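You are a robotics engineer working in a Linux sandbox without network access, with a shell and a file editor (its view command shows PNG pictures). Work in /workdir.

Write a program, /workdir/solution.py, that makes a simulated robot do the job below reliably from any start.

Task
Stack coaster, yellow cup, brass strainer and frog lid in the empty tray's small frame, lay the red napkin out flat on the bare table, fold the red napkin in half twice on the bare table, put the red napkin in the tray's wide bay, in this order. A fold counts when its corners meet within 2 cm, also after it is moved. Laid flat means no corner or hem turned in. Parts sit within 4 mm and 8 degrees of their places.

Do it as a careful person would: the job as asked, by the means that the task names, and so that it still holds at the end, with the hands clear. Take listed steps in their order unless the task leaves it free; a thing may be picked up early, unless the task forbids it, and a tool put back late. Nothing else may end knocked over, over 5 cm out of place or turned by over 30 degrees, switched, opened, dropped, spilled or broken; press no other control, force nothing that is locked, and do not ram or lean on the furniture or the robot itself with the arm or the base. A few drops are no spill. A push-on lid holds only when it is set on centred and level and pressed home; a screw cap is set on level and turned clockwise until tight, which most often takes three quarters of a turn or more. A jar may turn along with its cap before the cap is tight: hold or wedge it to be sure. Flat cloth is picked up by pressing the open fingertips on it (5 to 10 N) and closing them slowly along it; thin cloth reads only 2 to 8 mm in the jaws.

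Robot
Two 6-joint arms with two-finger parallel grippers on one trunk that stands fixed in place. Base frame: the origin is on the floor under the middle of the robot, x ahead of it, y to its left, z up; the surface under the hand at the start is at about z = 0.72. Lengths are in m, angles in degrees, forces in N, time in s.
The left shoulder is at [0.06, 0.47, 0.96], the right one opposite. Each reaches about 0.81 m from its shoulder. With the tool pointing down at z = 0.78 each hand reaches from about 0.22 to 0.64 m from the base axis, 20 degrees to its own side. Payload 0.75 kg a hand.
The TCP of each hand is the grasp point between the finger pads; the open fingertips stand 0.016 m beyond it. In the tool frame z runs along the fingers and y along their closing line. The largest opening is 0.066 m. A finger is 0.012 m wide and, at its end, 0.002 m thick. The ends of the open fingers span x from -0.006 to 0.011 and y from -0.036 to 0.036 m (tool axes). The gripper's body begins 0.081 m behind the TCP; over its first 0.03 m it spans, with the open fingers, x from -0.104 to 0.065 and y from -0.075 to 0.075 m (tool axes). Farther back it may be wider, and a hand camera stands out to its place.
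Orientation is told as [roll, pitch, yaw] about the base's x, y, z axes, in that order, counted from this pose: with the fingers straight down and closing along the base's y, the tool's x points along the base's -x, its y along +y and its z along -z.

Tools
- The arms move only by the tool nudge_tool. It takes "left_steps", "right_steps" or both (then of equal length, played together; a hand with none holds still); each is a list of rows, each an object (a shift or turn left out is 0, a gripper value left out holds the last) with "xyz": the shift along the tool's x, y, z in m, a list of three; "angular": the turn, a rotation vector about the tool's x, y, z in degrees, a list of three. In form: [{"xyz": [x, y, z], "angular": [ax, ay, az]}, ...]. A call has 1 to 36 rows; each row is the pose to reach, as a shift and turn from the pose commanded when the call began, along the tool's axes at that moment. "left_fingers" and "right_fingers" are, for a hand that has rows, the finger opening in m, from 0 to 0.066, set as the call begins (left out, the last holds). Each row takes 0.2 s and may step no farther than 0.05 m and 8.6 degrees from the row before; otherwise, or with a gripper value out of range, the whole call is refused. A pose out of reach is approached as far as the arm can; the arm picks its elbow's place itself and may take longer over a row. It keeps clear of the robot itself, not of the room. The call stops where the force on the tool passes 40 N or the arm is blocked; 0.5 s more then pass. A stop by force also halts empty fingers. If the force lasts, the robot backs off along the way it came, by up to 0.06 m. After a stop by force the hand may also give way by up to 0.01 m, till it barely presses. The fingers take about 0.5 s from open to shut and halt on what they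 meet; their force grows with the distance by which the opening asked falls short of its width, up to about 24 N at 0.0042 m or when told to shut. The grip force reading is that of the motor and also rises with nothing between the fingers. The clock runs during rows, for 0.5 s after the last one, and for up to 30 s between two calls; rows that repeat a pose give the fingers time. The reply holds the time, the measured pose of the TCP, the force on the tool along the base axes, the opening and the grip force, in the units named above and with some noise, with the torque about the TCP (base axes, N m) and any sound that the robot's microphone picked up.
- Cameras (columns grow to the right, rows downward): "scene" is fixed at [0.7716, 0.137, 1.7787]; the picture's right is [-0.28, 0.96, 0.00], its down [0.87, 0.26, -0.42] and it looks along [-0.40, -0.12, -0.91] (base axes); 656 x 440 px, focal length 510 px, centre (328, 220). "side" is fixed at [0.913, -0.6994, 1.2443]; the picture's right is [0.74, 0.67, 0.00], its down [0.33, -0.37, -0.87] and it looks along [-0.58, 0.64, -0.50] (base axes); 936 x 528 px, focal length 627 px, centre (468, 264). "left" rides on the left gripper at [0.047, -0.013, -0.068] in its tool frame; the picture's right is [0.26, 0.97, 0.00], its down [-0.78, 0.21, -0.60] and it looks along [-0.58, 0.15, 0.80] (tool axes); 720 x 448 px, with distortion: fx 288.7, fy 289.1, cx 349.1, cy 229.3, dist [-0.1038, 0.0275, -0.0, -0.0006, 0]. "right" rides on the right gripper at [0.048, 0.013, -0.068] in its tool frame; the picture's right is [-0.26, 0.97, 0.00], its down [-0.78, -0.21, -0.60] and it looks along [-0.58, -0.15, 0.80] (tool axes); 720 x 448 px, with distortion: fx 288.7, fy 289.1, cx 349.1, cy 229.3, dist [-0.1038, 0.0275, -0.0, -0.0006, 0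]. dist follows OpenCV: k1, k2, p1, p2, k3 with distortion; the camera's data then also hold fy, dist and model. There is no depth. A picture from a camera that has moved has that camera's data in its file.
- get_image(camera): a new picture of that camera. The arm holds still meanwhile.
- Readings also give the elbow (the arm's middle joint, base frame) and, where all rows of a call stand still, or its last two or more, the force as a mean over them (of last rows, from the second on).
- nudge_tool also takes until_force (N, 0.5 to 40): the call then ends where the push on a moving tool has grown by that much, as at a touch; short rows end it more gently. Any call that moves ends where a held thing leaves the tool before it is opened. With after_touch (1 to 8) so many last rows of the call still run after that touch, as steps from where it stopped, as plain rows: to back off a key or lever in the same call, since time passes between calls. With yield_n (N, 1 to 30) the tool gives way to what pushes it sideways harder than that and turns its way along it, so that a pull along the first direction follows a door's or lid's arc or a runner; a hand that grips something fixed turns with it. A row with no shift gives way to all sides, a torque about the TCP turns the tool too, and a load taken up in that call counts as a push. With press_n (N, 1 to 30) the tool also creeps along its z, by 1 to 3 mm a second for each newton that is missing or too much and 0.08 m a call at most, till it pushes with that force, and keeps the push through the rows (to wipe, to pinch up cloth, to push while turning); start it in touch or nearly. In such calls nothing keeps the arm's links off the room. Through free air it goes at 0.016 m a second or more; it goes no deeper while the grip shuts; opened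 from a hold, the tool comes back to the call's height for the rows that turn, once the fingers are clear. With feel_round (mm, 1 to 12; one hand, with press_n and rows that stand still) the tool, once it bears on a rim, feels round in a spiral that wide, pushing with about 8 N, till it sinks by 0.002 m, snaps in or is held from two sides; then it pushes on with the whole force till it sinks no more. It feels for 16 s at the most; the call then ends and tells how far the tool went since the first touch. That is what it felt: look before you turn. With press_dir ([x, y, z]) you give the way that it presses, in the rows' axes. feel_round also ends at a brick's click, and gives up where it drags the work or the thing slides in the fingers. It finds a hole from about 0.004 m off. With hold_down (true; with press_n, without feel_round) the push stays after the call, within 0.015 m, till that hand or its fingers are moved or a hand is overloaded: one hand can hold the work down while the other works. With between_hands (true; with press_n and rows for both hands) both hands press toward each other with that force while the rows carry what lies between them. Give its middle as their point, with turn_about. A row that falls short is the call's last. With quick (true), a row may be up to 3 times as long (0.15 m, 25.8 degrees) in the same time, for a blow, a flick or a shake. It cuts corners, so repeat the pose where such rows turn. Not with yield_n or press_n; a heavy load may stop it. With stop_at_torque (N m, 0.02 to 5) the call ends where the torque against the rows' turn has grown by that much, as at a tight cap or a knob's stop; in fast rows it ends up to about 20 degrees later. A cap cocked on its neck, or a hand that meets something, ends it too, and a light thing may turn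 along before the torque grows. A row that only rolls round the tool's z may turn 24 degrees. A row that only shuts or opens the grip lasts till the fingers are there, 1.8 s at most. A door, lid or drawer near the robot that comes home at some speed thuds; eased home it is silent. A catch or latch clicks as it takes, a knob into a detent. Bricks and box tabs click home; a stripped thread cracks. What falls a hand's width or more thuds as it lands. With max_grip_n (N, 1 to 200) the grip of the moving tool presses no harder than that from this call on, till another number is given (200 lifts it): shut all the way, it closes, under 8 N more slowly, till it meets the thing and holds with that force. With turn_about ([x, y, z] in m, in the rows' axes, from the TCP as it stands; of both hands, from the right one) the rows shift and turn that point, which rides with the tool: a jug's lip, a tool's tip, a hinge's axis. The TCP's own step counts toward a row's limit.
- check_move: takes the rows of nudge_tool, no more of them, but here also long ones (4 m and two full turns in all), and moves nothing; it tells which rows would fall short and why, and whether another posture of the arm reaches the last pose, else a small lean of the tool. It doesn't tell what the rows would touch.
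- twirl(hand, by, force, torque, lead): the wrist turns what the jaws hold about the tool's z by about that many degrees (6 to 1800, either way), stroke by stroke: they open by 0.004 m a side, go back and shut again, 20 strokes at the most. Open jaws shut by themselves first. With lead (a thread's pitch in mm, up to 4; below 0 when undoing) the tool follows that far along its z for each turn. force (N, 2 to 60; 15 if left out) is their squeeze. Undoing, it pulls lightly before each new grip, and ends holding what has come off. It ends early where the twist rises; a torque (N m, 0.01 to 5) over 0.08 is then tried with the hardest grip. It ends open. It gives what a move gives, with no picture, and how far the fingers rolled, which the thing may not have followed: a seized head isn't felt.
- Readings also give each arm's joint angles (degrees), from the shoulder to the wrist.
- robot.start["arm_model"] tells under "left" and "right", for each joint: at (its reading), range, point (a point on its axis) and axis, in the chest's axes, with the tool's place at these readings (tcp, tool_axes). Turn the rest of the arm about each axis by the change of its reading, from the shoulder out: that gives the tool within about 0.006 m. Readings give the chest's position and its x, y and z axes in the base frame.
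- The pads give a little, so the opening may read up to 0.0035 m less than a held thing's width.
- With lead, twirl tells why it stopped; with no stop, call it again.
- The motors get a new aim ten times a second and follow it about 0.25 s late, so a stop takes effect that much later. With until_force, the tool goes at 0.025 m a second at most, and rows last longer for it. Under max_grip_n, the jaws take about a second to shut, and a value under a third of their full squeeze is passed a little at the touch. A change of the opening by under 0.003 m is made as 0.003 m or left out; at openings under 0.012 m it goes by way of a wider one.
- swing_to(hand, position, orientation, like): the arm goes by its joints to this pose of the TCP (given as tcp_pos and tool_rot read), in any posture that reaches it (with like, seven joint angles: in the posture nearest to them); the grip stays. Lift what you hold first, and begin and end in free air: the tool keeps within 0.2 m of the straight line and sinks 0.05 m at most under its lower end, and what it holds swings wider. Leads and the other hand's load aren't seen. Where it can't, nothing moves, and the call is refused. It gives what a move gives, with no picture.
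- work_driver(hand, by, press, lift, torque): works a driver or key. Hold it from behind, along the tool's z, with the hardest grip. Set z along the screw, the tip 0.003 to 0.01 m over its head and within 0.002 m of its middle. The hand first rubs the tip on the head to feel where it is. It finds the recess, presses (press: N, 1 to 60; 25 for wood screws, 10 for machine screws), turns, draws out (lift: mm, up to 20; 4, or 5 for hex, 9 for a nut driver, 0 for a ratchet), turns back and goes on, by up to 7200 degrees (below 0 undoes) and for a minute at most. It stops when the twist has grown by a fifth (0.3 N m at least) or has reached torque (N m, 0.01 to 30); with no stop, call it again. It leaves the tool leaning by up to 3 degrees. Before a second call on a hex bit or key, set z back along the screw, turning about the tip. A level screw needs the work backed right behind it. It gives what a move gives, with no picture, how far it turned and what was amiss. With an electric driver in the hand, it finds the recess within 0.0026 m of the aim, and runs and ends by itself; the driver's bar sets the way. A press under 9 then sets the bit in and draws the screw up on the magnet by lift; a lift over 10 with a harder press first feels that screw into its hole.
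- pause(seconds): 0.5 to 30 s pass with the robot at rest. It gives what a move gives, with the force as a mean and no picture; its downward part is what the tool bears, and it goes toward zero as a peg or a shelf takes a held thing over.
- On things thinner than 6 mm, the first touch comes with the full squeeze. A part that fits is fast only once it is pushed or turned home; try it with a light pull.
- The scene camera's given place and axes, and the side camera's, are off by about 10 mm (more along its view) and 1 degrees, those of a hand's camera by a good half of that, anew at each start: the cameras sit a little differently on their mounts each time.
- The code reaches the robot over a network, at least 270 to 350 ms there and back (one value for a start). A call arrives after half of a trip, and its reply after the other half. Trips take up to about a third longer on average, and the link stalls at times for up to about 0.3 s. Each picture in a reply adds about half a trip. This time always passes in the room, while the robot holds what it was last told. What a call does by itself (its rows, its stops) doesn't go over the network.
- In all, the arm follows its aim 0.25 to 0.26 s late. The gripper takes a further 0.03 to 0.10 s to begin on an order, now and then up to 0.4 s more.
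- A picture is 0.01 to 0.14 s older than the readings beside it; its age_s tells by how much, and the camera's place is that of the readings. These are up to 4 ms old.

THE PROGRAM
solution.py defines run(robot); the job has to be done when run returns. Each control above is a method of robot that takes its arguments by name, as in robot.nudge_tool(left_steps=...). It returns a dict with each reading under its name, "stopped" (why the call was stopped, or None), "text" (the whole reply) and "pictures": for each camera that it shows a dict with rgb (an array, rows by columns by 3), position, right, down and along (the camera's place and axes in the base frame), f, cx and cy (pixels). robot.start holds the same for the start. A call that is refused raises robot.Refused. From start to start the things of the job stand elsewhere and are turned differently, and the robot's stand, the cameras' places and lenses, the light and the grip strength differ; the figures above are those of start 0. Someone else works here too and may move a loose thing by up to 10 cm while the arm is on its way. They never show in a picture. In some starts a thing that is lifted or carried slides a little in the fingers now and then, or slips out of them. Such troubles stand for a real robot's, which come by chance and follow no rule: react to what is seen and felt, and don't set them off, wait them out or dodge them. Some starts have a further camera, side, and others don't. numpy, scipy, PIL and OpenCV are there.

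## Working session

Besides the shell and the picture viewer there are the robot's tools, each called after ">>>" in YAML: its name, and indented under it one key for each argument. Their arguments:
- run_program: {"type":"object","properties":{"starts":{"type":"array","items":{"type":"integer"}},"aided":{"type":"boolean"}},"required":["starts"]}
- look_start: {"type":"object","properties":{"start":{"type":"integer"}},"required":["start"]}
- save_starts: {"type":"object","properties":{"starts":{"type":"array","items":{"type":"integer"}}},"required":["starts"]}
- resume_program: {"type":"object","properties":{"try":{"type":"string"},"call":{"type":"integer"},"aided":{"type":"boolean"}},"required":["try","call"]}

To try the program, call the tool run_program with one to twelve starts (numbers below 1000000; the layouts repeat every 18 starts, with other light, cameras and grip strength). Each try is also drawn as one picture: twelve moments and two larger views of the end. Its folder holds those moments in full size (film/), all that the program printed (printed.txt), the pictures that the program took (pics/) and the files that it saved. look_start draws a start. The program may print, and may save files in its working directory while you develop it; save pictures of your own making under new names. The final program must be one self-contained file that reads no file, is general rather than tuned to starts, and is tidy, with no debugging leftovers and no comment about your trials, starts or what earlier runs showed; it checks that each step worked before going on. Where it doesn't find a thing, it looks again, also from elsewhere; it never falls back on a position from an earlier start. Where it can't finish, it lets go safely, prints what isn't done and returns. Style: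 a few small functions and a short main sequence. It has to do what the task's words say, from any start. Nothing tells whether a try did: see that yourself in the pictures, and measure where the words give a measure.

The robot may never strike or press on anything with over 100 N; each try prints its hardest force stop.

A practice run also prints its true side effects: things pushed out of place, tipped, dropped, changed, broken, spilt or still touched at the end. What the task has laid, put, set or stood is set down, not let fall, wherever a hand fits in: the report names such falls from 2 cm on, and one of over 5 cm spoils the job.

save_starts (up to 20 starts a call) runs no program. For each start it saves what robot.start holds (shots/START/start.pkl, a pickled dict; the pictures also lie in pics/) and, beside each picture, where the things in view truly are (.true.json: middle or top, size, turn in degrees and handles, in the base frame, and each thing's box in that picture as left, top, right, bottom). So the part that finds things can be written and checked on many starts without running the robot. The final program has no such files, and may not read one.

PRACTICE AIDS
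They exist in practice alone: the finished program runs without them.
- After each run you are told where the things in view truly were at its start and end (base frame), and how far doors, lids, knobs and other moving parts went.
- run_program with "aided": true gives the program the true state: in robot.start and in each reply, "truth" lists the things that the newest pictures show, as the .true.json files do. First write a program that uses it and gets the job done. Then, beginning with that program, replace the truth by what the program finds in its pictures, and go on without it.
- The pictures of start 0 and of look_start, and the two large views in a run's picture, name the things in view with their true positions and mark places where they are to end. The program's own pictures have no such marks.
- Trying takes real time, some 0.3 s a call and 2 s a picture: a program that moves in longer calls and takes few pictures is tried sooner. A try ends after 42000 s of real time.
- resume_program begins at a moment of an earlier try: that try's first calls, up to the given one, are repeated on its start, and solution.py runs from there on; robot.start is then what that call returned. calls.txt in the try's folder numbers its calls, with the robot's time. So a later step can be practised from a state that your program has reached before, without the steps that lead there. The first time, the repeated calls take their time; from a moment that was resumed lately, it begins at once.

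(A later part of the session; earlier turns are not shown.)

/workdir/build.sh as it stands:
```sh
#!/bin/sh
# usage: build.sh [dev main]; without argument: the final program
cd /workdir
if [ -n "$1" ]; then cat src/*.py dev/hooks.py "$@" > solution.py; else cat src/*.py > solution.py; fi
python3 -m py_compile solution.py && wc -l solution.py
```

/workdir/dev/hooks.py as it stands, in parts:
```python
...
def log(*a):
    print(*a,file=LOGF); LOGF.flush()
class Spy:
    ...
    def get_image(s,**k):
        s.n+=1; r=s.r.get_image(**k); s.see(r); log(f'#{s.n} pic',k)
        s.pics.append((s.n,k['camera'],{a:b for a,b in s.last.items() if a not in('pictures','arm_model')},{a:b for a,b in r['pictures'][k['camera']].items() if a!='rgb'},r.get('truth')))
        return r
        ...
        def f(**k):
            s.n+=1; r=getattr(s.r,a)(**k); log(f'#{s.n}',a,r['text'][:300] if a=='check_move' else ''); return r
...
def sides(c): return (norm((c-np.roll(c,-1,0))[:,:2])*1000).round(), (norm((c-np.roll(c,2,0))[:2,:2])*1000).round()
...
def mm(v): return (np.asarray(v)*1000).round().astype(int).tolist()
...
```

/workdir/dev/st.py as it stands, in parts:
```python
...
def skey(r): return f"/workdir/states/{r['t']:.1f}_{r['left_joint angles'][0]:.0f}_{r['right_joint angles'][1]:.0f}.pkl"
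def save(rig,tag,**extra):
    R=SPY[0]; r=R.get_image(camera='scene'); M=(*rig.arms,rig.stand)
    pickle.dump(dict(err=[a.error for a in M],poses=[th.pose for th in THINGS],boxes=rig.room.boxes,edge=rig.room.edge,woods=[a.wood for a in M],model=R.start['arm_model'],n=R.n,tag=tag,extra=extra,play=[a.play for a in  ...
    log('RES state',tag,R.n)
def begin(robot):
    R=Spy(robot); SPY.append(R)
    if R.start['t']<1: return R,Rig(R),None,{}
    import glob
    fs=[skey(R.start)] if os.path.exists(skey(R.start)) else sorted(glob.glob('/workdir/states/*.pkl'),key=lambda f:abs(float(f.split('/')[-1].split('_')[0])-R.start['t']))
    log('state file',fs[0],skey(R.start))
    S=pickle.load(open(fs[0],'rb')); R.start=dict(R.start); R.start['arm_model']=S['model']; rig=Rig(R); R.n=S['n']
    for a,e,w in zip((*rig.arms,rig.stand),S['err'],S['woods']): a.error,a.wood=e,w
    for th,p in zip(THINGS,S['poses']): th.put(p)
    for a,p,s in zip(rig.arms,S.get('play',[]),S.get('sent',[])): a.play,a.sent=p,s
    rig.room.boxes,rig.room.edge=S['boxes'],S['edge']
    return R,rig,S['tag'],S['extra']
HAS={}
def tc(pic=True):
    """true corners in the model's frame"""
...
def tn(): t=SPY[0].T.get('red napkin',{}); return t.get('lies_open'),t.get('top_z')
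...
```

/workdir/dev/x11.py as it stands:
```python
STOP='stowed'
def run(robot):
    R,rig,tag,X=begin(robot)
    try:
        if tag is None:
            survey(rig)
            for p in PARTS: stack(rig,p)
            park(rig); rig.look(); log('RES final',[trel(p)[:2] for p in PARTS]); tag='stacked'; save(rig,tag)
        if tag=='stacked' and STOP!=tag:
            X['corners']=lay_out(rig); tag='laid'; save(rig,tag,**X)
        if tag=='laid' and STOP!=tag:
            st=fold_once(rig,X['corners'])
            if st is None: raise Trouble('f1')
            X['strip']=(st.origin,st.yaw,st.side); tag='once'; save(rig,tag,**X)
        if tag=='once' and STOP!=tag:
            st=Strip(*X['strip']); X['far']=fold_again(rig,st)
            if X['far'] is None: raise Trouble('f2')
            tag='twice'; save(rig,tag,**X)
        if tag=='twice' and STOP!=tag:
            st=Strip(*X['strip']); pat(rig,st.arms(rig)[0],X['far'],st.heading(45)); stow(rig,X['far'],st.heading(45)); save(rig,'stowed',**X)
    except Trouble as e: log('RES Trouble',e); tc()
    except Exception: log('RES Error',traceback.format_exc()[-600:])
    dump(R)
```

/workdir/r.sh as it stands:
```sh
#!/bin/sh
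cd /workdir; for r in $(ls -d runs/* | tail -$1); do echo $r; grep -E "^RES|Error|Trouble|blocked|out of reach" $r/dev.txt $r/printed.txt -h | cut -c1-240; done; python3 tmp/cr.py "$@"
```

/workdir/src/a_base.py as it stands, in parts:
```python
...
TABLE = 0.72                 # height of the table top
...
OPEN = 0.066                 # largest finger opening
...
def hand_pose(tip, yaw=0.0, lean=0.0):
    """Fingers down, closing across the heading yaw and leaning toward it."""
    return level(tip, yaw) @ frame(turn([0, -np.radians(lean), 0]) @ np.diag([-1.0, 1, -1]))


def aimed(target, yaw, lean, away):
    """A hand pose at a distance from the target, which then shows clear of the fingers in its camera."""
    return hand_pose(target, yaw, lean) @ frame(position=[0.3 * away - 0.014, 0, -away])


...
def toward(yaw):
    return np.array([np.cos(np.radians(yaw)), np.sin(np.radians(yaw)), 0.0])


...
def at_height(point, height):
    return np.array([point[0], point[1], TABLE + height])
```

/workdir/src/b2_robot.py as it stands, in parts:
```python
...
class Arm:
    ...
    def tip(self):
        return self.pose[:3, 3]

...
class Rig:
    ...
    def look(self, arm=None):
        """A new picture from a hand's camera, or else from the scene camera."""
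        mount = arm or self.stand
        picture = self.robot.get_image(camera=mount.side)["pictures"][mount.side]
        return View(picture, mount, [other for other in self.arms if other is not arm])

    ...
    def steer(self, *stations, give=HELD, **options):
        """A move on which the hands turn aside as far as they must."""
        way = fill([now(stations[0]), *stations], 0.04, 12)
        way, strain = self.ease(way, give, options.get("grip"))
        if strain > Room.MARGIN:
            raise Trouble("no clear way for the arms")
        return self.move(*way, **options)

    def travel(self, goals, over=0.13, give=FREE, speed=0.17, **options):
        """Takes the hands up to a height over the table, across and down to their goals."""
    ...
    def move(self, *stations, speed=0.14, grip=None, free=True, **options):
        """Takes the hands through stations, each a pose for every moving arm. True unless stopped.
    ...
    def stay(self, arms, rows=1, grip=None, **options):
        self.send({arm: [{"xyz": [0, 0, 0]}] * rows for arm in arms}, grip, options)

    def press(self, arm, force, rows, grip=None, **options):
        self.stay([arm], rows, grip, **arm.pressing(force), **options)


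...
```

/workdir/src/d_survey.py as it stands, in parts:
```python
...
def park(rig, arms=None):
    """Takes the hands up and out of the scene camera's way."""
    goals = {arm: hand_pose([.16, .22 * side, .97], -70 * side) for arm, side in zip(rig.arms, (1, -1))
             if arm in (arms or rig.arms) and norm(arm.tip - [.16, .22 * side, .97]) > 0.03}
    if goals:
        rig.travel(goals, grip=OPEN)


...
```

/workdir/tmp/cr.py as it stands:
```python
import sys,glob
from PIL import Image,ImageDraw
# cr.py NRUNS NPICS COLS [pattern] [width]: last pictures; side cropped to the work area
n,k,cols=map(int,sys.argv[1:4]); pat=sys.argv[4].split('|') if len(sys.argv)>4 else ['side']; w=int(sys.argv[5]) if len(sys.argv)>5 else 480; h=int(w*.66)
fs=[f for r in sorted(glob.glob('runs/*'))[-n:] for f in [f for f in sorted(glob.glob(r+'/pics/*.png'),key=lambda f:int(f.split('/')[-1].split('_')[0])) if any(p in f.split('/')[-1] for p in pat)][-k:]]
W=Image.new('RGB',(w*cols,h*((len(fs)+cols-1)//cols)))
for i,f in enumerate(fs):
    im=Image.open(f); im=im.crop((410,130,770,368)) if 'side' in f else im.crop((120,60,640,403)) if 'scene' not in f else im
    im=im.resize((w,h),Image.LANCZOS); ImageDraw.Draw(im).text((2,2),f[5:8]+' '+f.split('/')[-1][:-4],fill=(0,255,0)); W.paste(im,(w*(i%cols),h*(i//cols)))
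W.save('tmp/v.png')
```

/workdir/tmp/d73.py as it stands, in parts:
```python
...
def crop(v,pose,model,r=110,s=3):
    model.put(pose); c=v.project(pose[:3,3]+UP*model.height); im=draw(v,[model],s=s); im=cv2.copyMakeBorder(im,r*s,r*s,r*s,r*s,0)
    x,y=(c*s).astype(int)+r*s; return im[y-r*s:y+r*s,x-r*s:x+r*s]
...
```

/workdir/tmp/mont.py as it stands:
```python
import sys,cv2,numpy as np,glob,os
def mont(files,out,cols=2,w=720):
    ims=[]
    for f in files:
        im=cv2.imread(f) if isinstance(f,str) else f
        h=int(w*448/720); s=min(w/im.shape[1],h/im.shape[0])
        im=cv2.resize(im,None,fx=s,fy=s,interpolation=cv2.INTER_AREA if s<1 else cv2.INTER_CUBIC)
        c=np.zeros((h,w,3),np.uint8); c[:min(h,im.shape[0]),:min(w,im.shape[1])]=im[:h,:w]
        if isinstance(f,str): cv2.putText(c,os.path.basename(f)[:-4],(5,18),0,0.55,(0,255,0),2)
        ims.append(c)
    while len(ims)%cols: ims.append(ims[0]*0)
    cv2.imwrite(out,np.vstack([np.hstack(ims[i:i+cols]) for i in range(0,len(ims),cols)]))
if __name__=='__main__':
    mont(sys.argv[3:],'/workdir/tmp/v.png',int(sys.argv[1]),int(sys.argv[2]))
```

View /workdir/tmp/v.png

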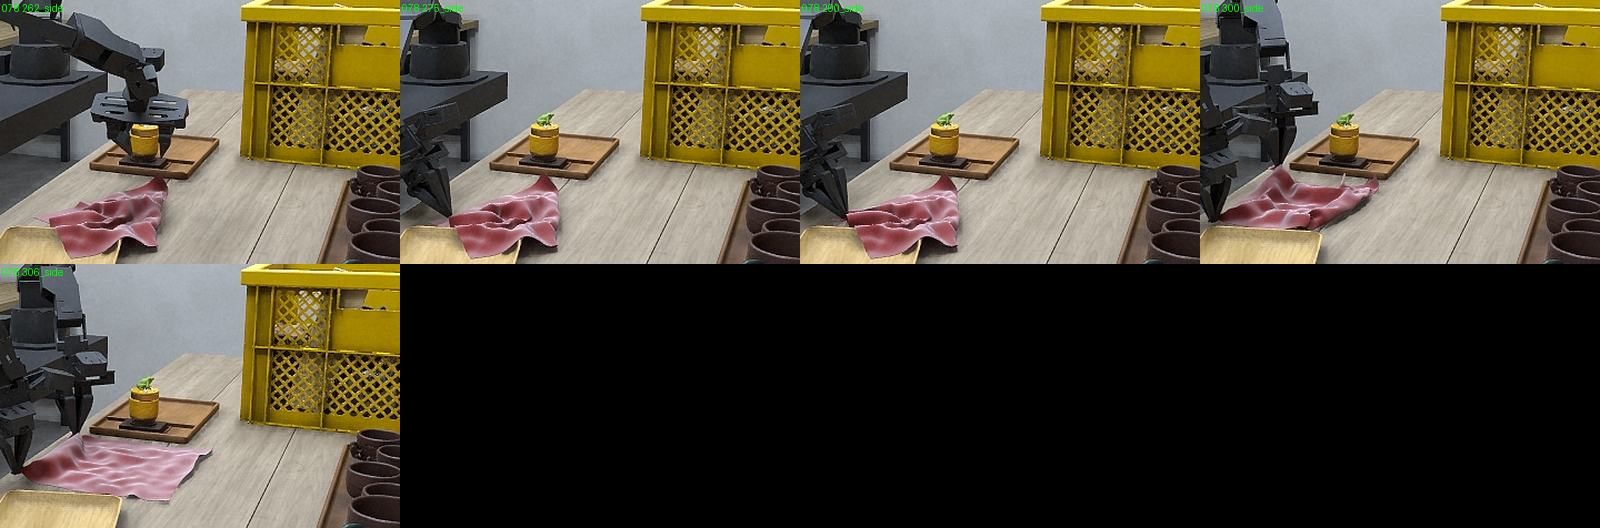

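```bash
cd /workdir; head -3 runs/078_start1/dev.txt | cut -c1-200; tail -3 runs/078_start1/calls.txt; ls runs/078_start1/pics | tail -8; grep -n "#2[0-9][0-9]" runs/078_start1/dev.txt | sed -n '3,16p' | cut -c1-220
```

```text
state file /workdir/states/362.0_68_-17.pkl /workdir/states/362.0_68_-17.pkl
#212 pic {'camera': 'scene'}
RES  overview area 0.0204 tips [(0, [13, -68], 20), (0, [13, -68], 20), (1, [1, -7], 38), (2, [-5, 8], 171), (3, [-4, -11], -112), (0, [15, -4], -40)] (0.31, 0.766)
269 486.5 s nudge_tool
270 486.9 s get_image
271 487.4 s get_image
300_side.json
300_side.png
306_side.json
306_side.png
310_scene.json
310_scene.png
311_scene.json
311_scene.png
7:#214 pic {'camera': 'right'}
9:#215 t=369.6 rt=273 3 {} r:[0.3527, -0.2301, 0.7959][2.2, -0.3, 152.0] F[0.7, 0.0, 2.7] w0.04  
11:#216 t=370.9 rt=274 2 {} r:[0.355, -0.2325, 0.7824][2.2, -0.3, 151.7] F[-1.4, -0.3, 4.0] w0.04  
13:#217 t=373.5 rt=279 9 {} r:[0.3568, -0.232, 0.7483][1.6, -0.4, 151.8] F[-0.1, -1.0, 4.1] w0.04  
15:#218 t=375.2 rt=286 4 {'press_n': 7, 'press_dir': [0.00019460803723414386, 0.0049419624615715104, 0.9999877694925776]} r:[0.3582, -0.2315, 0.7416][1.1, -0.2, 151.9] F[-5.2, -5.1, 15.4] w0.0391  ['left_mean force: [1.6
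16:#219 t=381.2 rt=315 2 {'press_n': 7, 'press_dir': [-0.0030518419785576334, 0.013779339349550633, 0.9999004030740397], 'right_fingers': 0.0} r:[0.3598, -0.2301, 0.7417][0.8, -0.1, 151.6] F[-1.2, -0.9, 10.0] w0.0029  ['
18:#220 t=387.5 rt=334 27 {} r:[0.4407, 0.0525, 0.7384][-2.2, -35.0, 98.7] F[-7.3, -8.4, 6.2] w0.0026  
20:#221 t=389.0 rt=339 3 {'press_n': 5, 'press_dir': [0.5919629152794652, 0.01944354461974655, 0.8057306345835785]} r:[0.4419, 0.0541, 0.738][-2.3, -35.4, 98.7] F[-7.8, -9.3, 7.9] w0.0026  ['left_mean force: [1.22, -2.34
21:#222 t=390.6 rt=346 1 {'press_n': 5, 'press_dir': [0.5975906042825764, 0.020322940903791418, 0.8015437902860995], 'right_fingers': 0.05} r:[0.4408, 0.0561, 0.7374][-2.9, -35.6, 99.3] F[1.6, 0.4, 5.5] w0.0496  
23:#223 t=392.2 rt=351 4 {} r:[0.4382, 0.0533, 0.8054][-1.7, -34.7, 98.4] F[0.9, 1.8, -5.9] w0.0499  
25:#224 pic {'camera': 'side'}
28:#225 t=399.1 rt=356 27 {'right_fingers': 0.066} r:[0.1589, -0.2305, 0.9931][-1.4, 0.7, 72.8] F[2.9, 5.0, -0.3] w0.0661  
30:#226 pic {'camera': 'scene'}
33:#227 t=405.6 rt=360 24 {'left_fingers': 0.05} l:[0.303, -0.094, 0.8165][-14.7, -2.2, -8.2] F[-0.8, -0.6, 2.7] w0.0499  
```

```bash
cd /workdir && python3 - <<'E'
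p='dev/st.py'; s=open(p).read()
s=s.replace("open(skey(r),'wb'))","open(skey(R.last),'wb'))")
old=s[s.index("    fs=[skey"):s.index("    log('state file'")]
new="""    key=lambda f:np.array([float(x) for x in f.split('/')[-1][:-4].split('_')])
    fs=sorted(glob.glob('/workdir/states/*.pkl'),key=lambda f:np.abs(key(f)-key(skey(R.start))-[-HAS.get('dt',0),0,0]).sum())
"""
s=s.replace(old,new)
s=s.replace("R=SPY[0]; r=R.get_image(camera='scene'); M=","R=SPY[0]; rig.stay(rig.arms); M=")
s=s.replace("-[-HAS.get('dt',0),0,0]","")
open(p,'w').write(s)
E
./build.sh dev/st.py dev/log1.py dev/x11.py; ls runs/078_start1/pics | grep png | tail -22 | tr '\n' ' '; python3 tmp/mont.py 3 520 $(ls runs/078_start1/pics/{26,27,28,29}*_{scene,left}.png 2>/dev/null| sort | head -6); grep -A12 "#227 " runs/078_start1/dev.txt | cut -c1-200
```

```text
1681 solution.py
248_scene.png 249_scene.png 251_right.png 262_side.png 264_scene.png 266_left.png 275_side.png 280_scene.png 282_left.png 290_side.png 292_scene.png 294_right.png 300_side.png 306_side.png 310_scene.png 311_scene.png #227 t=405.6 rt=360 24 {'left_fingers': 0.05} l:[0.303, -0.094, 0.8165][-14.7, -2.2, -8.2] F[-0.8, -0.6, 2.7] w0.0499  
   miss l [-3.   1.9 -1.7]
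#228 pic {'camera': 'left'}
RES  close [('l', 1, [4, 1, 2], 18)]
   ease 0.0 ['hd-6 t40>-6']
#229 t=408.7 rt=362 8 {'max_grip_n': 200, 'left_fingers': 0.05} l:[0.3235, -0.0876, 0.7661][-1.6, -37.2, -2.8] F[-3.6, 13.4, 2.9] w0.0499  
   miss l [-1.5 -3.1  0.5]
#230 t=410.2 rt=363 2 {} l:[0.3271, -0.0853, 0.7499][-1.0, -37.6, -3.0] F[-3.2, 12.9, 3.0] w0.0499  
   miss l [ 2.2 -0.9  0.3]
#231 t=411.2 rt=364 1 {} l:[0.325, -0.0813, 0.7451][0.0, -37.2, -3.6] F[3.7, -14.6, -5.2] w0.0499  
   miss l [ 0.1  3.2 -4.5]
#232 t=412.3 rt=365 1 {} l:[0.3238, -0.0865, 0.7491][-1.2, -37.5, -3.0] F[-3.2, 13.1, 3.0] w0.0499  
   miss l [-1.2 -2.2  4.6]
```

View /workdir/tmp/v.png

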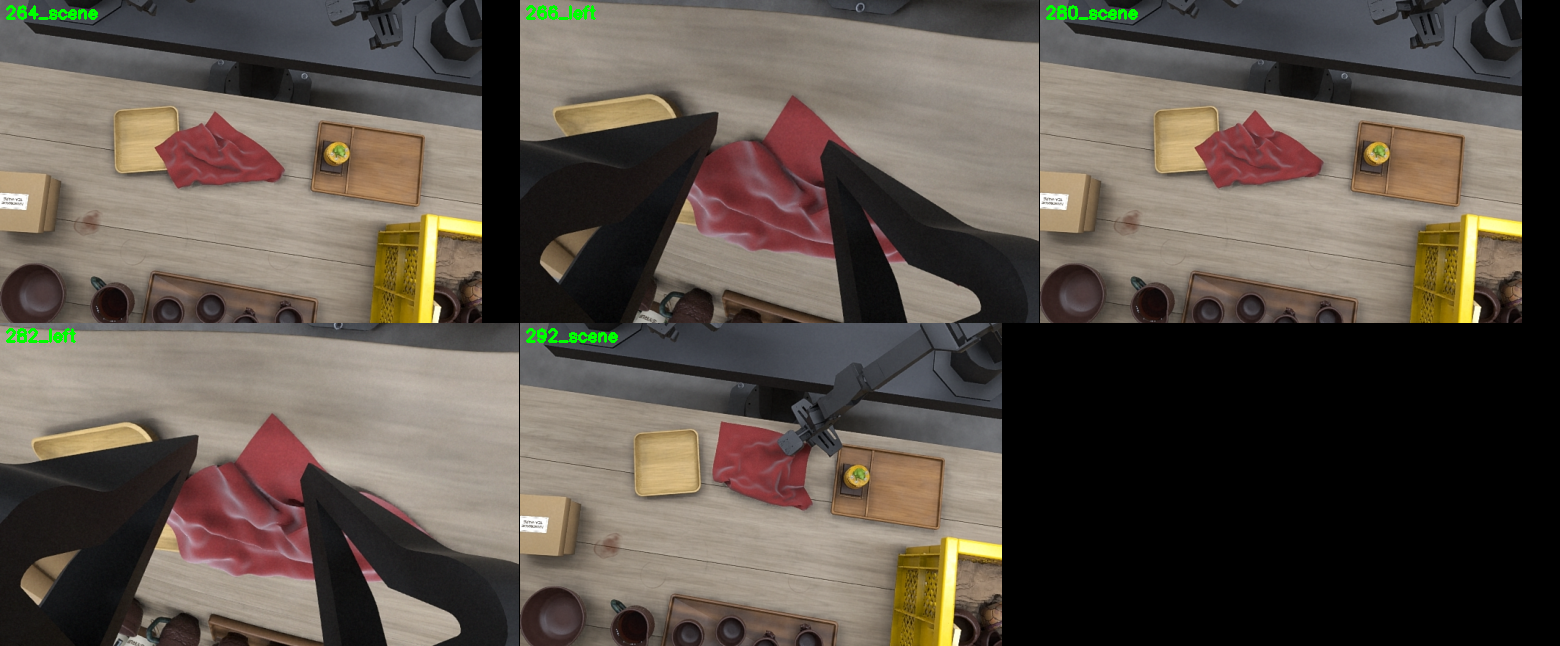

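```bash
cd /workdir && grep -A34 "#232 " runs/078_start1/dev.txt | grep -v "ease\|pic" | sed -e 's/\[.left_mean.*//' -e "s/'press_dir': \[[^]]*\]//" | cut -c1-170; grep -A16 "#243 " runs/078_start1/dev.txt | grep -v "ease\|pic" | sed -e 's/\[.left_mean.*//' -e "s/'press_dir': \[[^]]*\]//" | cut -c1-170 | tail -8
```

```text
#232 t=412.3 rt=365 1 {} l:[0.3238, -0.0865, 0.7491][-1.2, -37.5, -3.0] F[-3.2, 13.1, 3.0] w0.0499  
   miss l [-1.2 -2.2  4.6]
#233 t=413.4 rt=365 1 {} l:[0.3244, -0.0832, 0.7449][-0.5, -37.4, -3.5] F[3.1, -14.5, -5.7] w0.0499  
   miss l [-0.6  1.2 -3.8]
#234 t=414.8 rt=366 3 {} l:[0.3265, -0.0873, 0.7398][-1.6, -37.8, -2.4] F[-4.2, 13.6, 4.3] w0.0499  
   miss l [ 1.5 -3.   4.2]
#235 t=416.4 rt=368 3 {'press_n': 6, } l:[0.3275, -0.0885, 0.7352][-1.7, -38.0, -2.5] F[-0.9, 1.7, 6.7] w0.0502  
#236 t=418.6 rt=373 2 {'press_n': 6, , 'left_fingers': 0.0} l:[0.3289, -0.0917, 0.7347][-2.9, -38.6, -2.1] F[-3.4, 5.8, 10.5] w0.0  
RES  sweep False [('l', 0.0, 'hd-6 t40>-6', [4, -8, -1], [[24, -32, -13]])]
#238 t=420.7 rt=379 1 {'left_fingers': 0.045, 'right_fingers': 0.045} l:[0.3283, -0.0941, 0.7352][-2.9, -38.7, -2.4] F[-2.3, 8.4, 9.7] w0.0444 r:[0.1581, -0.2326, 0.9931]
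#239 t=422.4 rt=383 4 {} l:[0.3245, -0.0876, 0.7647][-0.8, -37.5, -3.4] F[3.4, -12.9, -6.9] w0.0449 r:[0.1582, -0.2321, 1.0433][-1.4, 0.6, 73.1] F[0.5, 1.5, -4.4] w0.0449
   miss l [ -3.6   7.3 -20.7]
   miss r [-0.1  0.   0.3]
#240 t=428.1 rt=386 24 {'left_fingers': 0.066, 'right_fingers': 0.066} l:[0.1533, 0.2203, 0.9922][-2.9, -1.4, -68.7] F[2.0, -7.1, 0.2] w0.0658 r:[0.1583, -0.2299, 0.9855]
   miss l [0.3 1.6 4.7]
   miss r [ 0.1 -1.8 -3.5]
RES  overview area 0.0403 tips [(2, [4, 3], 87), (3, [124, -27], 171), (0, [-12, 4], -67), (1, [7, -3], 7), (1, [7, -3], 7)] (0.57, 0.756)
#242 t=434.6 rt=390 24 {'left_fingers': 0.05} l:[0.3027, -0.095, 0.8118][-14.1, -2.8, -10.1] F[0.8, -1.4, 2.7] w0.0499  
   miss l [ 0.3  2.6 -6.4]
RES  close [('l', 1, [4, 0, 2], 8)]
#244 t=437.5 rt=393 8 {'max_grip_n': 200, 'left_fingers': 0.05} l:[0.3213, -0.0928, 0.7657][-1.4, -37.0, -5.4] F[-3.0, 12.9, 4.9] w0.0499  
   miss l [-2.  -2.4 -0.1]
#245 t=439.0 rt=394 2 {} l:[0.3255, -0.0907, 0.7497][-1.2, -37.8, -5.1] F[-0.5, 1.7, 2.8] w0.0499  
   miss l [ 2.3 -0.5  0.1]
#246 t=440.0 rt=395 1 {} l:[0.3231, -0.0868, 0.7442][-0.2, -37.3, -5.9] F[3.5, -14.8, -5.7] w0.0499  
   miss l [-0.2  3.4 -5.2]
#247 t=441.0 rt=395 1 {} l:[0.3231, -0.0895, 0.7464][-1.1, -37.3, -5.2] F[-3.2, 10.2, 2.9] w0.0499  
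   miss l [-0.2  0.7  2.7]
   miss l [-0.2  3.4 -5.2]
#247 t=441.0 rt=395 1 {} l:[0.3231, -0.0895, 0.7464][-1.1, -37.3, -5.2] F[-3.2, 10.2, 2.9] w0.0499  
   miss l [-0.2  0.7  2.7]
#248 t=442.5 rt=396 3 {} l:[0.3237, -0.0921, 0.7395][-1.9, -37.5, -4.9] F[-1.7, 8.7, 4.6] w0.0499  
   miss l [ 0.3 -2.2  3.7]
#249 t=443.9 rt=399 3 {'press_n': 6, } l:[0.3246, -0.0933, 0.7353][-1.8, -38.0, -5.3] F[-3.6, 11.7, 8.9] w0.0502  
#250 t=446.1 rt=406 2 {'press_n': 6, , 'left_fingers': 0.0} l:[0.3248, -0.097, 0.7348][-2.7, -38.5, -4.8] F[-3.7, 10.8, 10.5] w0.002  
RES  sweep True [('l', 0.002, 'hd-8 t40>-8', [1, -7, -1], [[20, -16, -10]])]
```

>>> resume_program:
  try: "runs/074_start1"
  call: 211
  aided: true

```text
start 1: the program ran to its end; ended at 622 s after 135 calls; force stops 1, the hardest at 40 N; side effects: none; picture: runs/079_start1/film.png
truly, at the start (base frame, m): wooden coaster middle [0.575, 0.3, 0.728], turned -81.0 degrees; yellow guest cup middle [0.564, 0.192, 0.745], turned -87.0 degrees; brass strainer middle [0.48, 0.098, 0.736], turned -136.0 degrees; frog lid middle [0.374, 0.106, 0.737], turned -177.0 degrees; red napkin middle [0.407, -0.265, 0.738], its own corners [[0.317, -0.209, 0.749], [0.343, -0.345, 0.748], [0.499, -0.321, 0.725], [0.462, -0.175, 0.73]], 31% lying open; bare table top [0.493, 0.04, 0.72], turned -90.0 degrees; tray's wide bay top [0.385, 0.364, 0.726], turned -90.0 degrees; bamboo dish middle [0.41, -0.265, 0.731], turned -77.0 degrees; guest tray middle [0.385, 0.32, 0.728], turned -90.0 degrees; spare wooden slat middle [0.692, 0.385, 0.886], turned -90.0 degrees; white tea cup middle [0.702, 0.458, 0.872], turned 145.0 degrees
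truly, at the end (base frame, m): wooden coaster middle [0.384, 0.22, 0.734], turned -90.0 degrees; yellow guest cup middle [0.385, 0.22, 0.765], turned -167.0 degrees; brass strainer middle [0.386, 0.221, 0.784], turned -131.0 degrees; frog lid middle [0.386, 0.222, 0.811], turned -155.0 degrees; red napkin middle [0.379, 0.02, 0.723], its own corners [[0.5, 0.17, 0.732], [0.268, 0.131, 0.726], [0.252, -0.121, 0.733], [0.497, -0.084, 0.737]], 91% lying open; bare table top [0.493, 0.04, 0.72], turned -90.0 degrees; tray's wide bay top [0.385, 0.36, 0.726], turned -90.0 degrees; bamboo dish middle [0.41, -0.265, 0.731], turned -77.0 degrees; guest tray middle [0.385, 0.316, 0.728], turned -90.0 degrees
```

```bash
cd /workdir; ./r.sh 1 12 4 'side' 400 | grep -v overview
```

```text
runs/079_start1
RES draw [[456, 123, 734], [267, -57, 721], [439, -252, 725], [445, -122, 720]] (0.7, 0.75)
RES  close [('l', 1, [3, -1, 2], -3)]
RES  sweep True [('l', 0.0017, 'hd-7 t10>-7', [1, -1, -1], [[21, 0, -5]])]
RES  close [('r', 2, [4, 2, 2], 45)]
RES  sweep True [('r', 0.0017, 'hd50 t10>50', [4, 3, -4], [[18, 4, -14]])]
RES spread (array([262., 263., 241., 255.]), array([379., 342.])) (0.89, 0.745)
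RES  close [('l', 1, [4, 7, -2], -38)]
RES  sweep True [('l', 0.0087, 'hd-30 t10>-30', [2, -7, 0], [[3, 3, -10]])]
RES  close [('r', 2, [5, 1, 2], 49)]
RES  sweep True [('r', 0.002, 'hd50 t15>50', [1, 1, -5], [[25, 5, -14]])]
RES spread (array([242., 254., 244., 256.]), array([386., 315.])) (0.86, 0.746)
RES  close [('l', 1, [-10, -1, -2], -15)]
RES  sweep False [('l', 0.0441, 'hd-20 t10>-20', [1, -5, -1], [[7, 4, -9]])]
RES  close [('l', 1, [-1, 10, -6], -52)]
RES  sweep True [('l', 0.002, 'hd-16 t10>-16', [3, -8, 0], [[27, 0, -4]])]
RES  close [('r', 2, [5, 1, 2], 48)]
RES  sweep True [('r', 0.002, 'hd30 t20>30', [2, 3, -5], [[23, 1, -27]])]
RES spread (array([240., 247., 236., 253.]), array([377., 310.])) (0.87, 0.753)
RES  close [('l', 1, [2, 12, 2], -66)]
RES  sweep True [('l', 0.002, 'hd-32 t10>-32', [1, -8, 0], [[11, 1, -6]])]
RES  close [('r', 2, [5, 1, -2], 54)]
RES  sweep True [('r', 0.0017, 'hd30 t15>30', [6, 0, -5], [[24, -1, -17]])]
RES spread (array([226., 245., 234., 253.]), array([370., 305.])) (0.86, 0.752)
RES lay_out Trouble the napkin does not lie flat
RES Trouble the napkin does not lie flat
```

View /workdir/tmp/v.png

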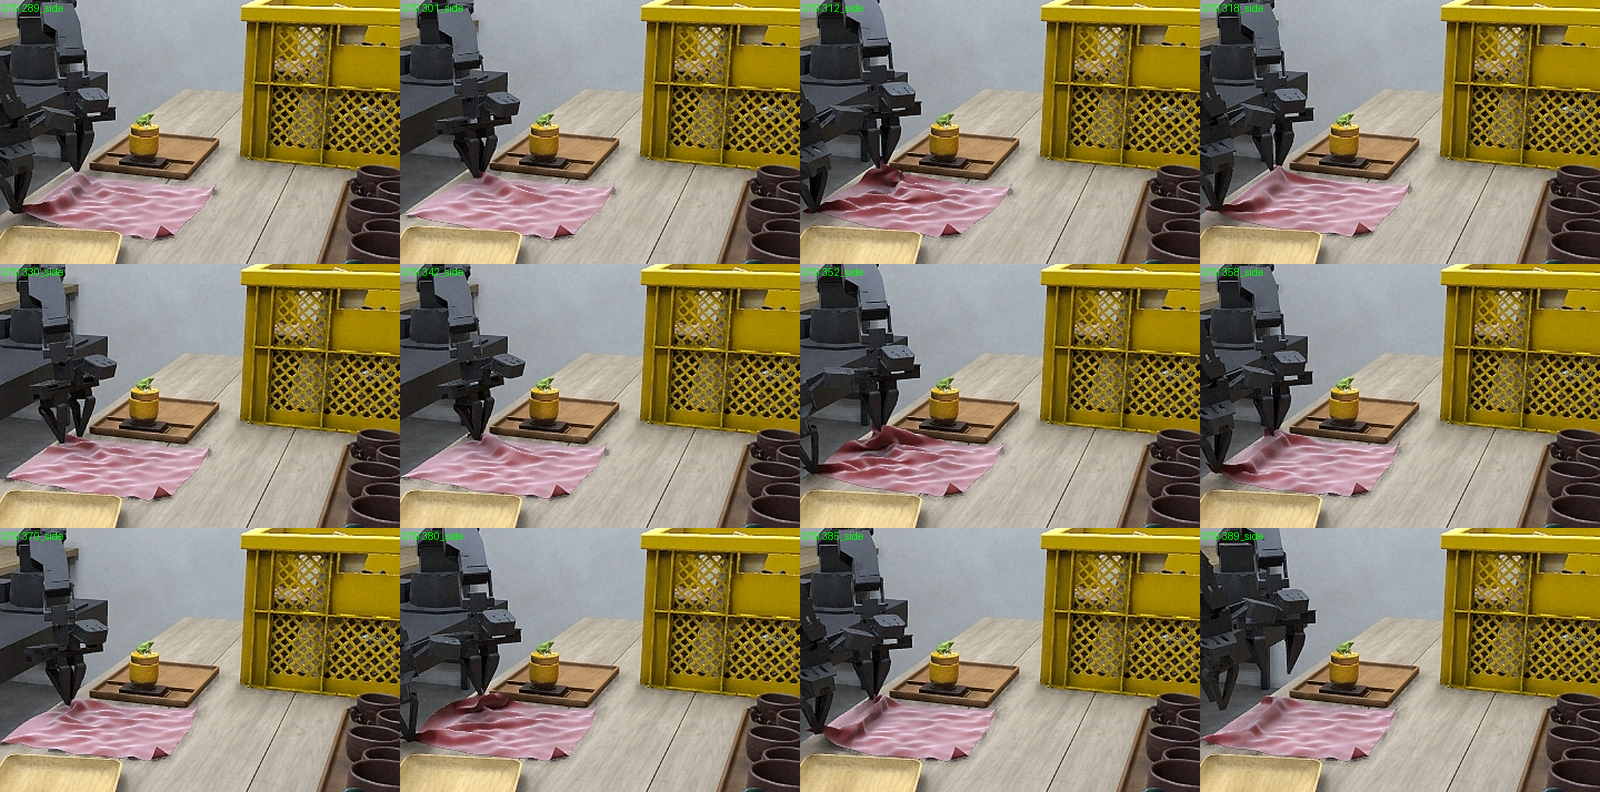

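```bash
cd /workdir && ls runs/079_start1/pics | grep png | sed -n '30,200p' | tr '\n' ' ' | cut -c1-900; echo; python3 - <<'E'
from PIL import Image,ImageDraw
import glob
fs=sorted([f for f in glob.glob('/workdir/runs/079_start1/pics/*.png') if int(f.split('/')[-1].split('_')[0])>=248 and ('side' in f or 'scene' in f)],key=lambda f:int(f.split('/')[-1].split('_')[0]))[1:10]
W=Image.new('RGB',(1560,1050))
for i,f in enumerate(fs):
    im=Image.open(f); im=im.crop((380,230,680,380+52)) if 'side' in f else im.crop((130,100,430,302))
    im=im.resize((520,350),Image.LANCZOS); ImageDraw.Draw(im).text((2,2),f.split('/')[-1],fill=(0,255,0)); W.paste(im,(520*(i%3),350*(i//3)))
W.save('/workdir/tmp/v.png')
E
grep -n "40 N\|stopped\|force" runs/079_start1/dev.txt | grep -v mean | cut -c1-250 | head; grep -n "passed\|Stop\|stop" runs/079_start1/dev.txt | sed -e 's/\[.left_mean.*//' -e "s/'press_dir': \[[^]]*\]//"| cut -c1-300 | head -3
```

```text
364_left.png 370_side.png 372_scene.png 374_right.png 380_side.png 385_side.png 389_side.png 

177:#288 t=514.5 rt=321 2 {'press_n': 6, 'press_dir': [0.18091162805227184, 0.00698179654026212, 0.9834745738210756], 'left_fingers': 0.0} l:[0.2792, 0.1275, 0.7384][-1.7, -9.3, -17.2] F[2.0, -5.9, 1.6] w0.0441 stopped in row 1 (left hand): the force
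177:#288 t=514.5 rt=321 2 {'press_n': 6, , 'left_fingers': 0.0} l:[0.2792, 0.1275, 0.7384][-1.7, -9.3, -17.2] F[2.0, -5.9, 1.6] w0.0441 stopped in row 1 (left hand): the force on the tool passed its limit at 40 N (the readings are from after the stop); the commanded pose is now the measured one ['st
```

View /workdir/tmp/v.png

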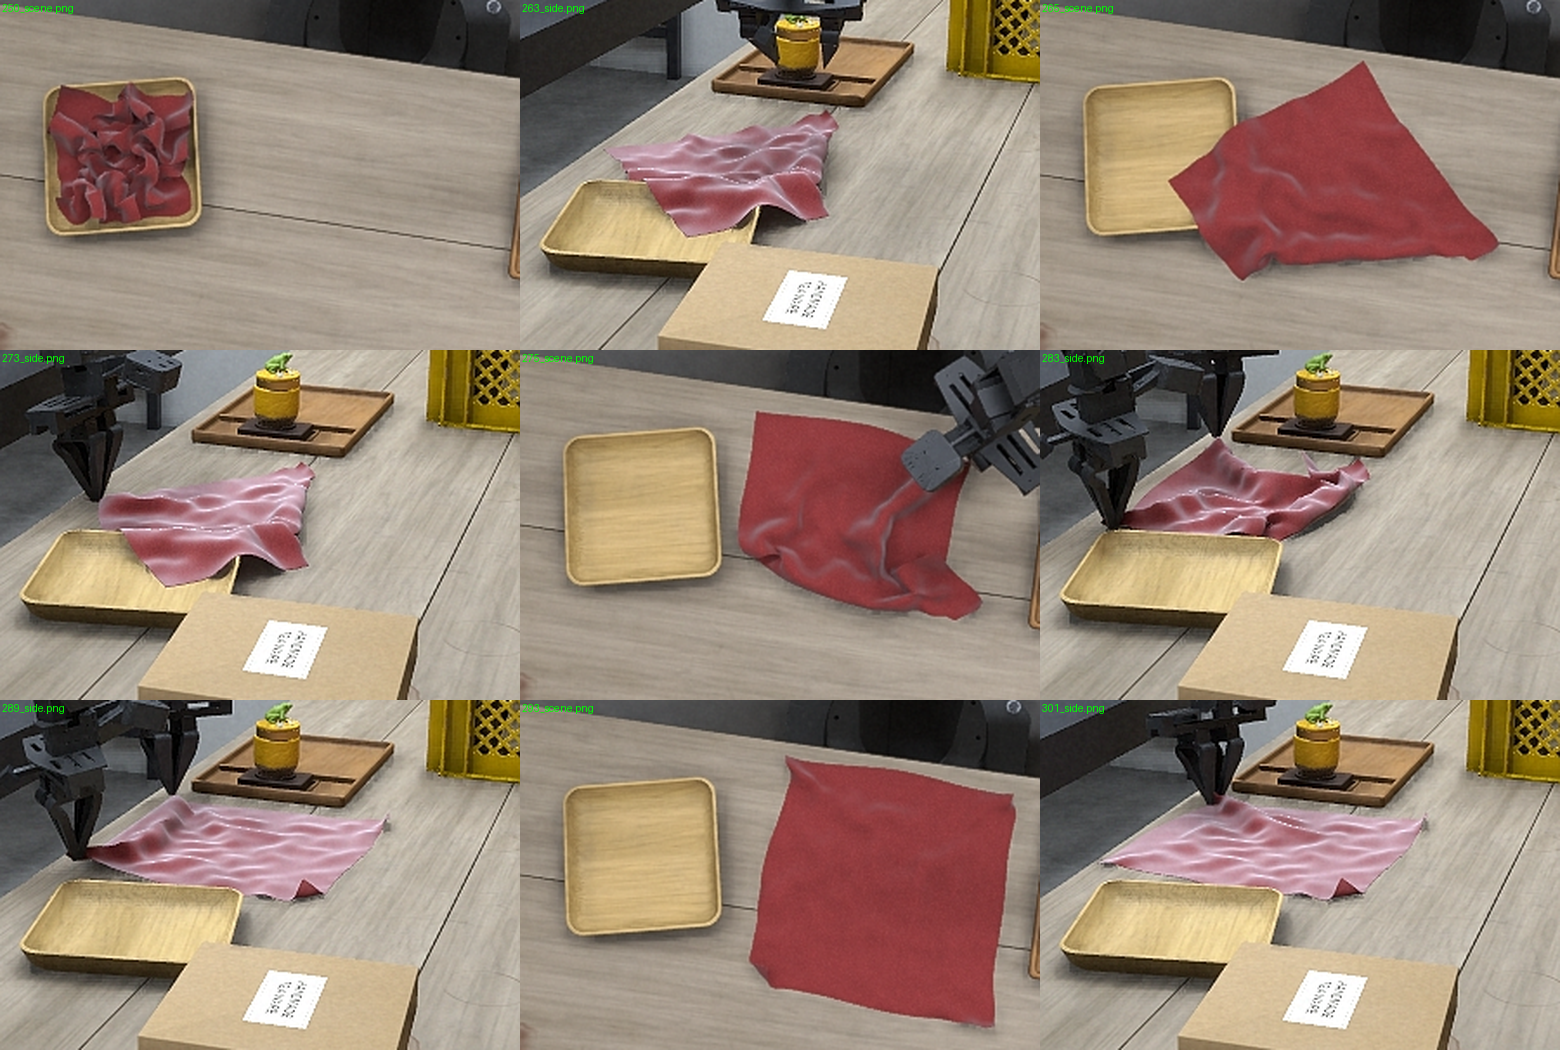

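```bash
cd /workdir && python3 - <<'E'
p='dev/st.py'; s=open(p).read()
s=s.replace("def begin(robot):","def begin(robot,force=None):").replace("    log('state file'","    if force: fs=glob.glob(f'/workdir/states/{force}*.pkl')\n    log('state file'")
s=s.replace("for a,p,s in zip(rig.arms,S.get('play',[]),S.get('sent',[])): a.play,a.sent=p,s","for a,p,s in zip(rig.arms,S.get('play',[]),S.get('sent',[])):\n        if not force: a.play,a.sent=p,s")
open(p,'w').write(s)
E
cat > dev/x12.py <<'E'
def run(robot):
    R,rig,tag,X=begin(robot,'362.0'); A=rig.right
    try:
        park(rig); c=tc(); tip=c[3]; out=-45; log('RES c',mm(c))
        for yaw,lean in ((45,30),(-45,0)):
            rig.travel({A:aimed(at_height(tip,0.005),yaw,lean,.05)},over=.1,grip=OPEN); rig.look(A)
        d=toward(out); P=lambda s,z:{A:hand_pose(at_height(tip+d*s,z),out+90,0)}
        rig.steer(P(-.025,.03),grip=0.0); rig.move(P(-.025,.006),speed=.04); rig.press(A,2,3); z=A.tip[2]-TABLE; log('RES z',z)
        rig.move(P(-.025,z+.003),speed=.02); rig.move(P(.035,z+.002),speed=.04); c=tc(); log('RES wiped',mm(c[3]-tip))
        rig.press(A,5,4); c=tc(); log('RES pressed',mm(c[3]-tip))
        rig.steer(P(.035,.06)); rig.travel({A:aimed(at_height(tip,0.005),45,30,.05)},over=.1,grip=OPEN); rig.look(A); c=tc(); log('RES after',mm(c[3]-tip),c[3],sides(c),tn())
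    except Trouble as e: log('RES Trouble',e); tc()
    except Exception: log('RES Error',traceback.format_exc()[-600:])
E
./build.sh dev/st.py dev/x12.py; grep -n "RES spread" -B3 -A8 runs/079_start1/dev.txt | grep "^[0-9]*-#" | cut -c1-40 | head -8
```

```text
1633 solution.py
84-#249 pic {'camera': 'side'}
86-#250 t=444.0 rt=190 1 {'left_fingers'
88-#251 t=445.6 rt=191 4 {} l:[0.2862, 0
92-#252 t=449.9 rt=194 17 {'left_fingers
151-#277 pic {'camera': 'side'}
153-#278 t=496.6 rt=301 1 {'left_fingers
155-#279 t=498.3 rt=303 4 {} l:[0.2845, 
159-#280 t=502.5 rt=306 17 {'left_finger
```

>>> resume_program:
  try: "runs/079_start1"
  call: 252
  aided: true

```text
start 1: the program ran to its end; ended at 486 s after 18 calls; force stops 0; side effects: none; picture: runs/080_start1/film.png
truly, at the start (base frame, m): wooden coaster middle [0.575, 0.3, 0.728], turned -81.0 degrees; yellow guest cup middle [0.564, 0.192, 0.745], turned -87.0 degrees; brass strainer middle [0.48, 0.098, 0.736], turned -136.0 degrees; frog lid middle [0.374, 0.106, 0.737], turned -177.0 degrees; red napkin middle [0.407, -0.265, 0.738], its own corners [[0.317, -0.209, 0.749], [0.343, -0.345, 0.748], [0.499, -0.321, 0.725], [0.462, -0.175, 0.73]], 31% lying open; bare table top [0.493, 0.04, 0.72], turned -90.0 degrees; tray's wide bay top [0.385, 0.364, 0.726], turned -90.0 degrees; bamboo dish middle [0.41, -0.265, 0.731], turned -77.0 degrees; guest tray middle [0.385, 0.32, 0.728], turned -90.0 degrees; spare wooden slat middle [0.692, 0.385, 0.886], turned -90.0 degrees; white tea cup middle [0.702, 0.458, 0.872], turned 145.0 degrees
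truly, at the end (base frame, m): wooden coaster middle [0.384, 0.22, 0.734], turned -90.0 degrees; yellow guest cup middle [0.385, 0.22, 0.765], turned -167.0 degrees; brass strainer middle [0.386, 0.221, 0.784], turned -131.0 degrees; frog lid middle [0.386, 0.222, 0.811], turned -155.0 degrees; red napkin middle [0.403, 0.007, 0.722], its own corners [[0.538, 0.146, 0.732], [0.276, 0.125, 0.725], [0.268, -0.128, 0.726], [0.52, -0.114, 0.741]], 95% lying open; bare table top [0.493, 0.04, 0.72], turned -90.0 degrees; tray's wide bay top [0.385, 0.36, 0.726], turned -90.0 degrees; bamboo dish middle [0.41, -0.265, 0.731], turned -77.0 degrees; moss-glazed tasting cup middle [0.799, -0.031, 0.754], turned 150.0 degrees; black tasting cup middle [0.824, -0.13, 0.756], turned 125.0 degrees; tea serving jug middle [0.813, -0.269, 0.764], turned -130.0 degrees; guest tray middle [0.385, 0.316, 0.728], turned -90.0 degrees; wooden tea tray middle [0.815, 0.015, 0.73], turned -91.0 degrees; pitted tasting cup middle [0.827, 0.057, 0.756], turned 175.0 degrees; box lid middle [0.62, -0.53, 0.806], turned -85.0 degrees; gift box middle [0.62, -0.53, 0.768], turned -85.0 degrees
truly, parts that move: tea scale tare button slides from 0 (shut) to 2 (open) mm: -0 at the start, -0 to -0 on the way, -0 at the end
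```

```bash
cd /workdir; ./r.sh 1 6 3 'side|right' 520 | grep -v overview
```

```text
runs/080_start1
RES c [[542, 151, 732], [280, 130, 725], [272, -123, 726], [516, -103, 737]]
RES z 0.006982381566546958
RES wiped [8, -6, 4]
RES pressed [8, -6, 4]
RES after [8, -6, 4] [ 0.5238 -0.1094  0.741 ] (array([263., 253., 252., 261.]), array([385., 342.])) (0.95, 0.741)
```

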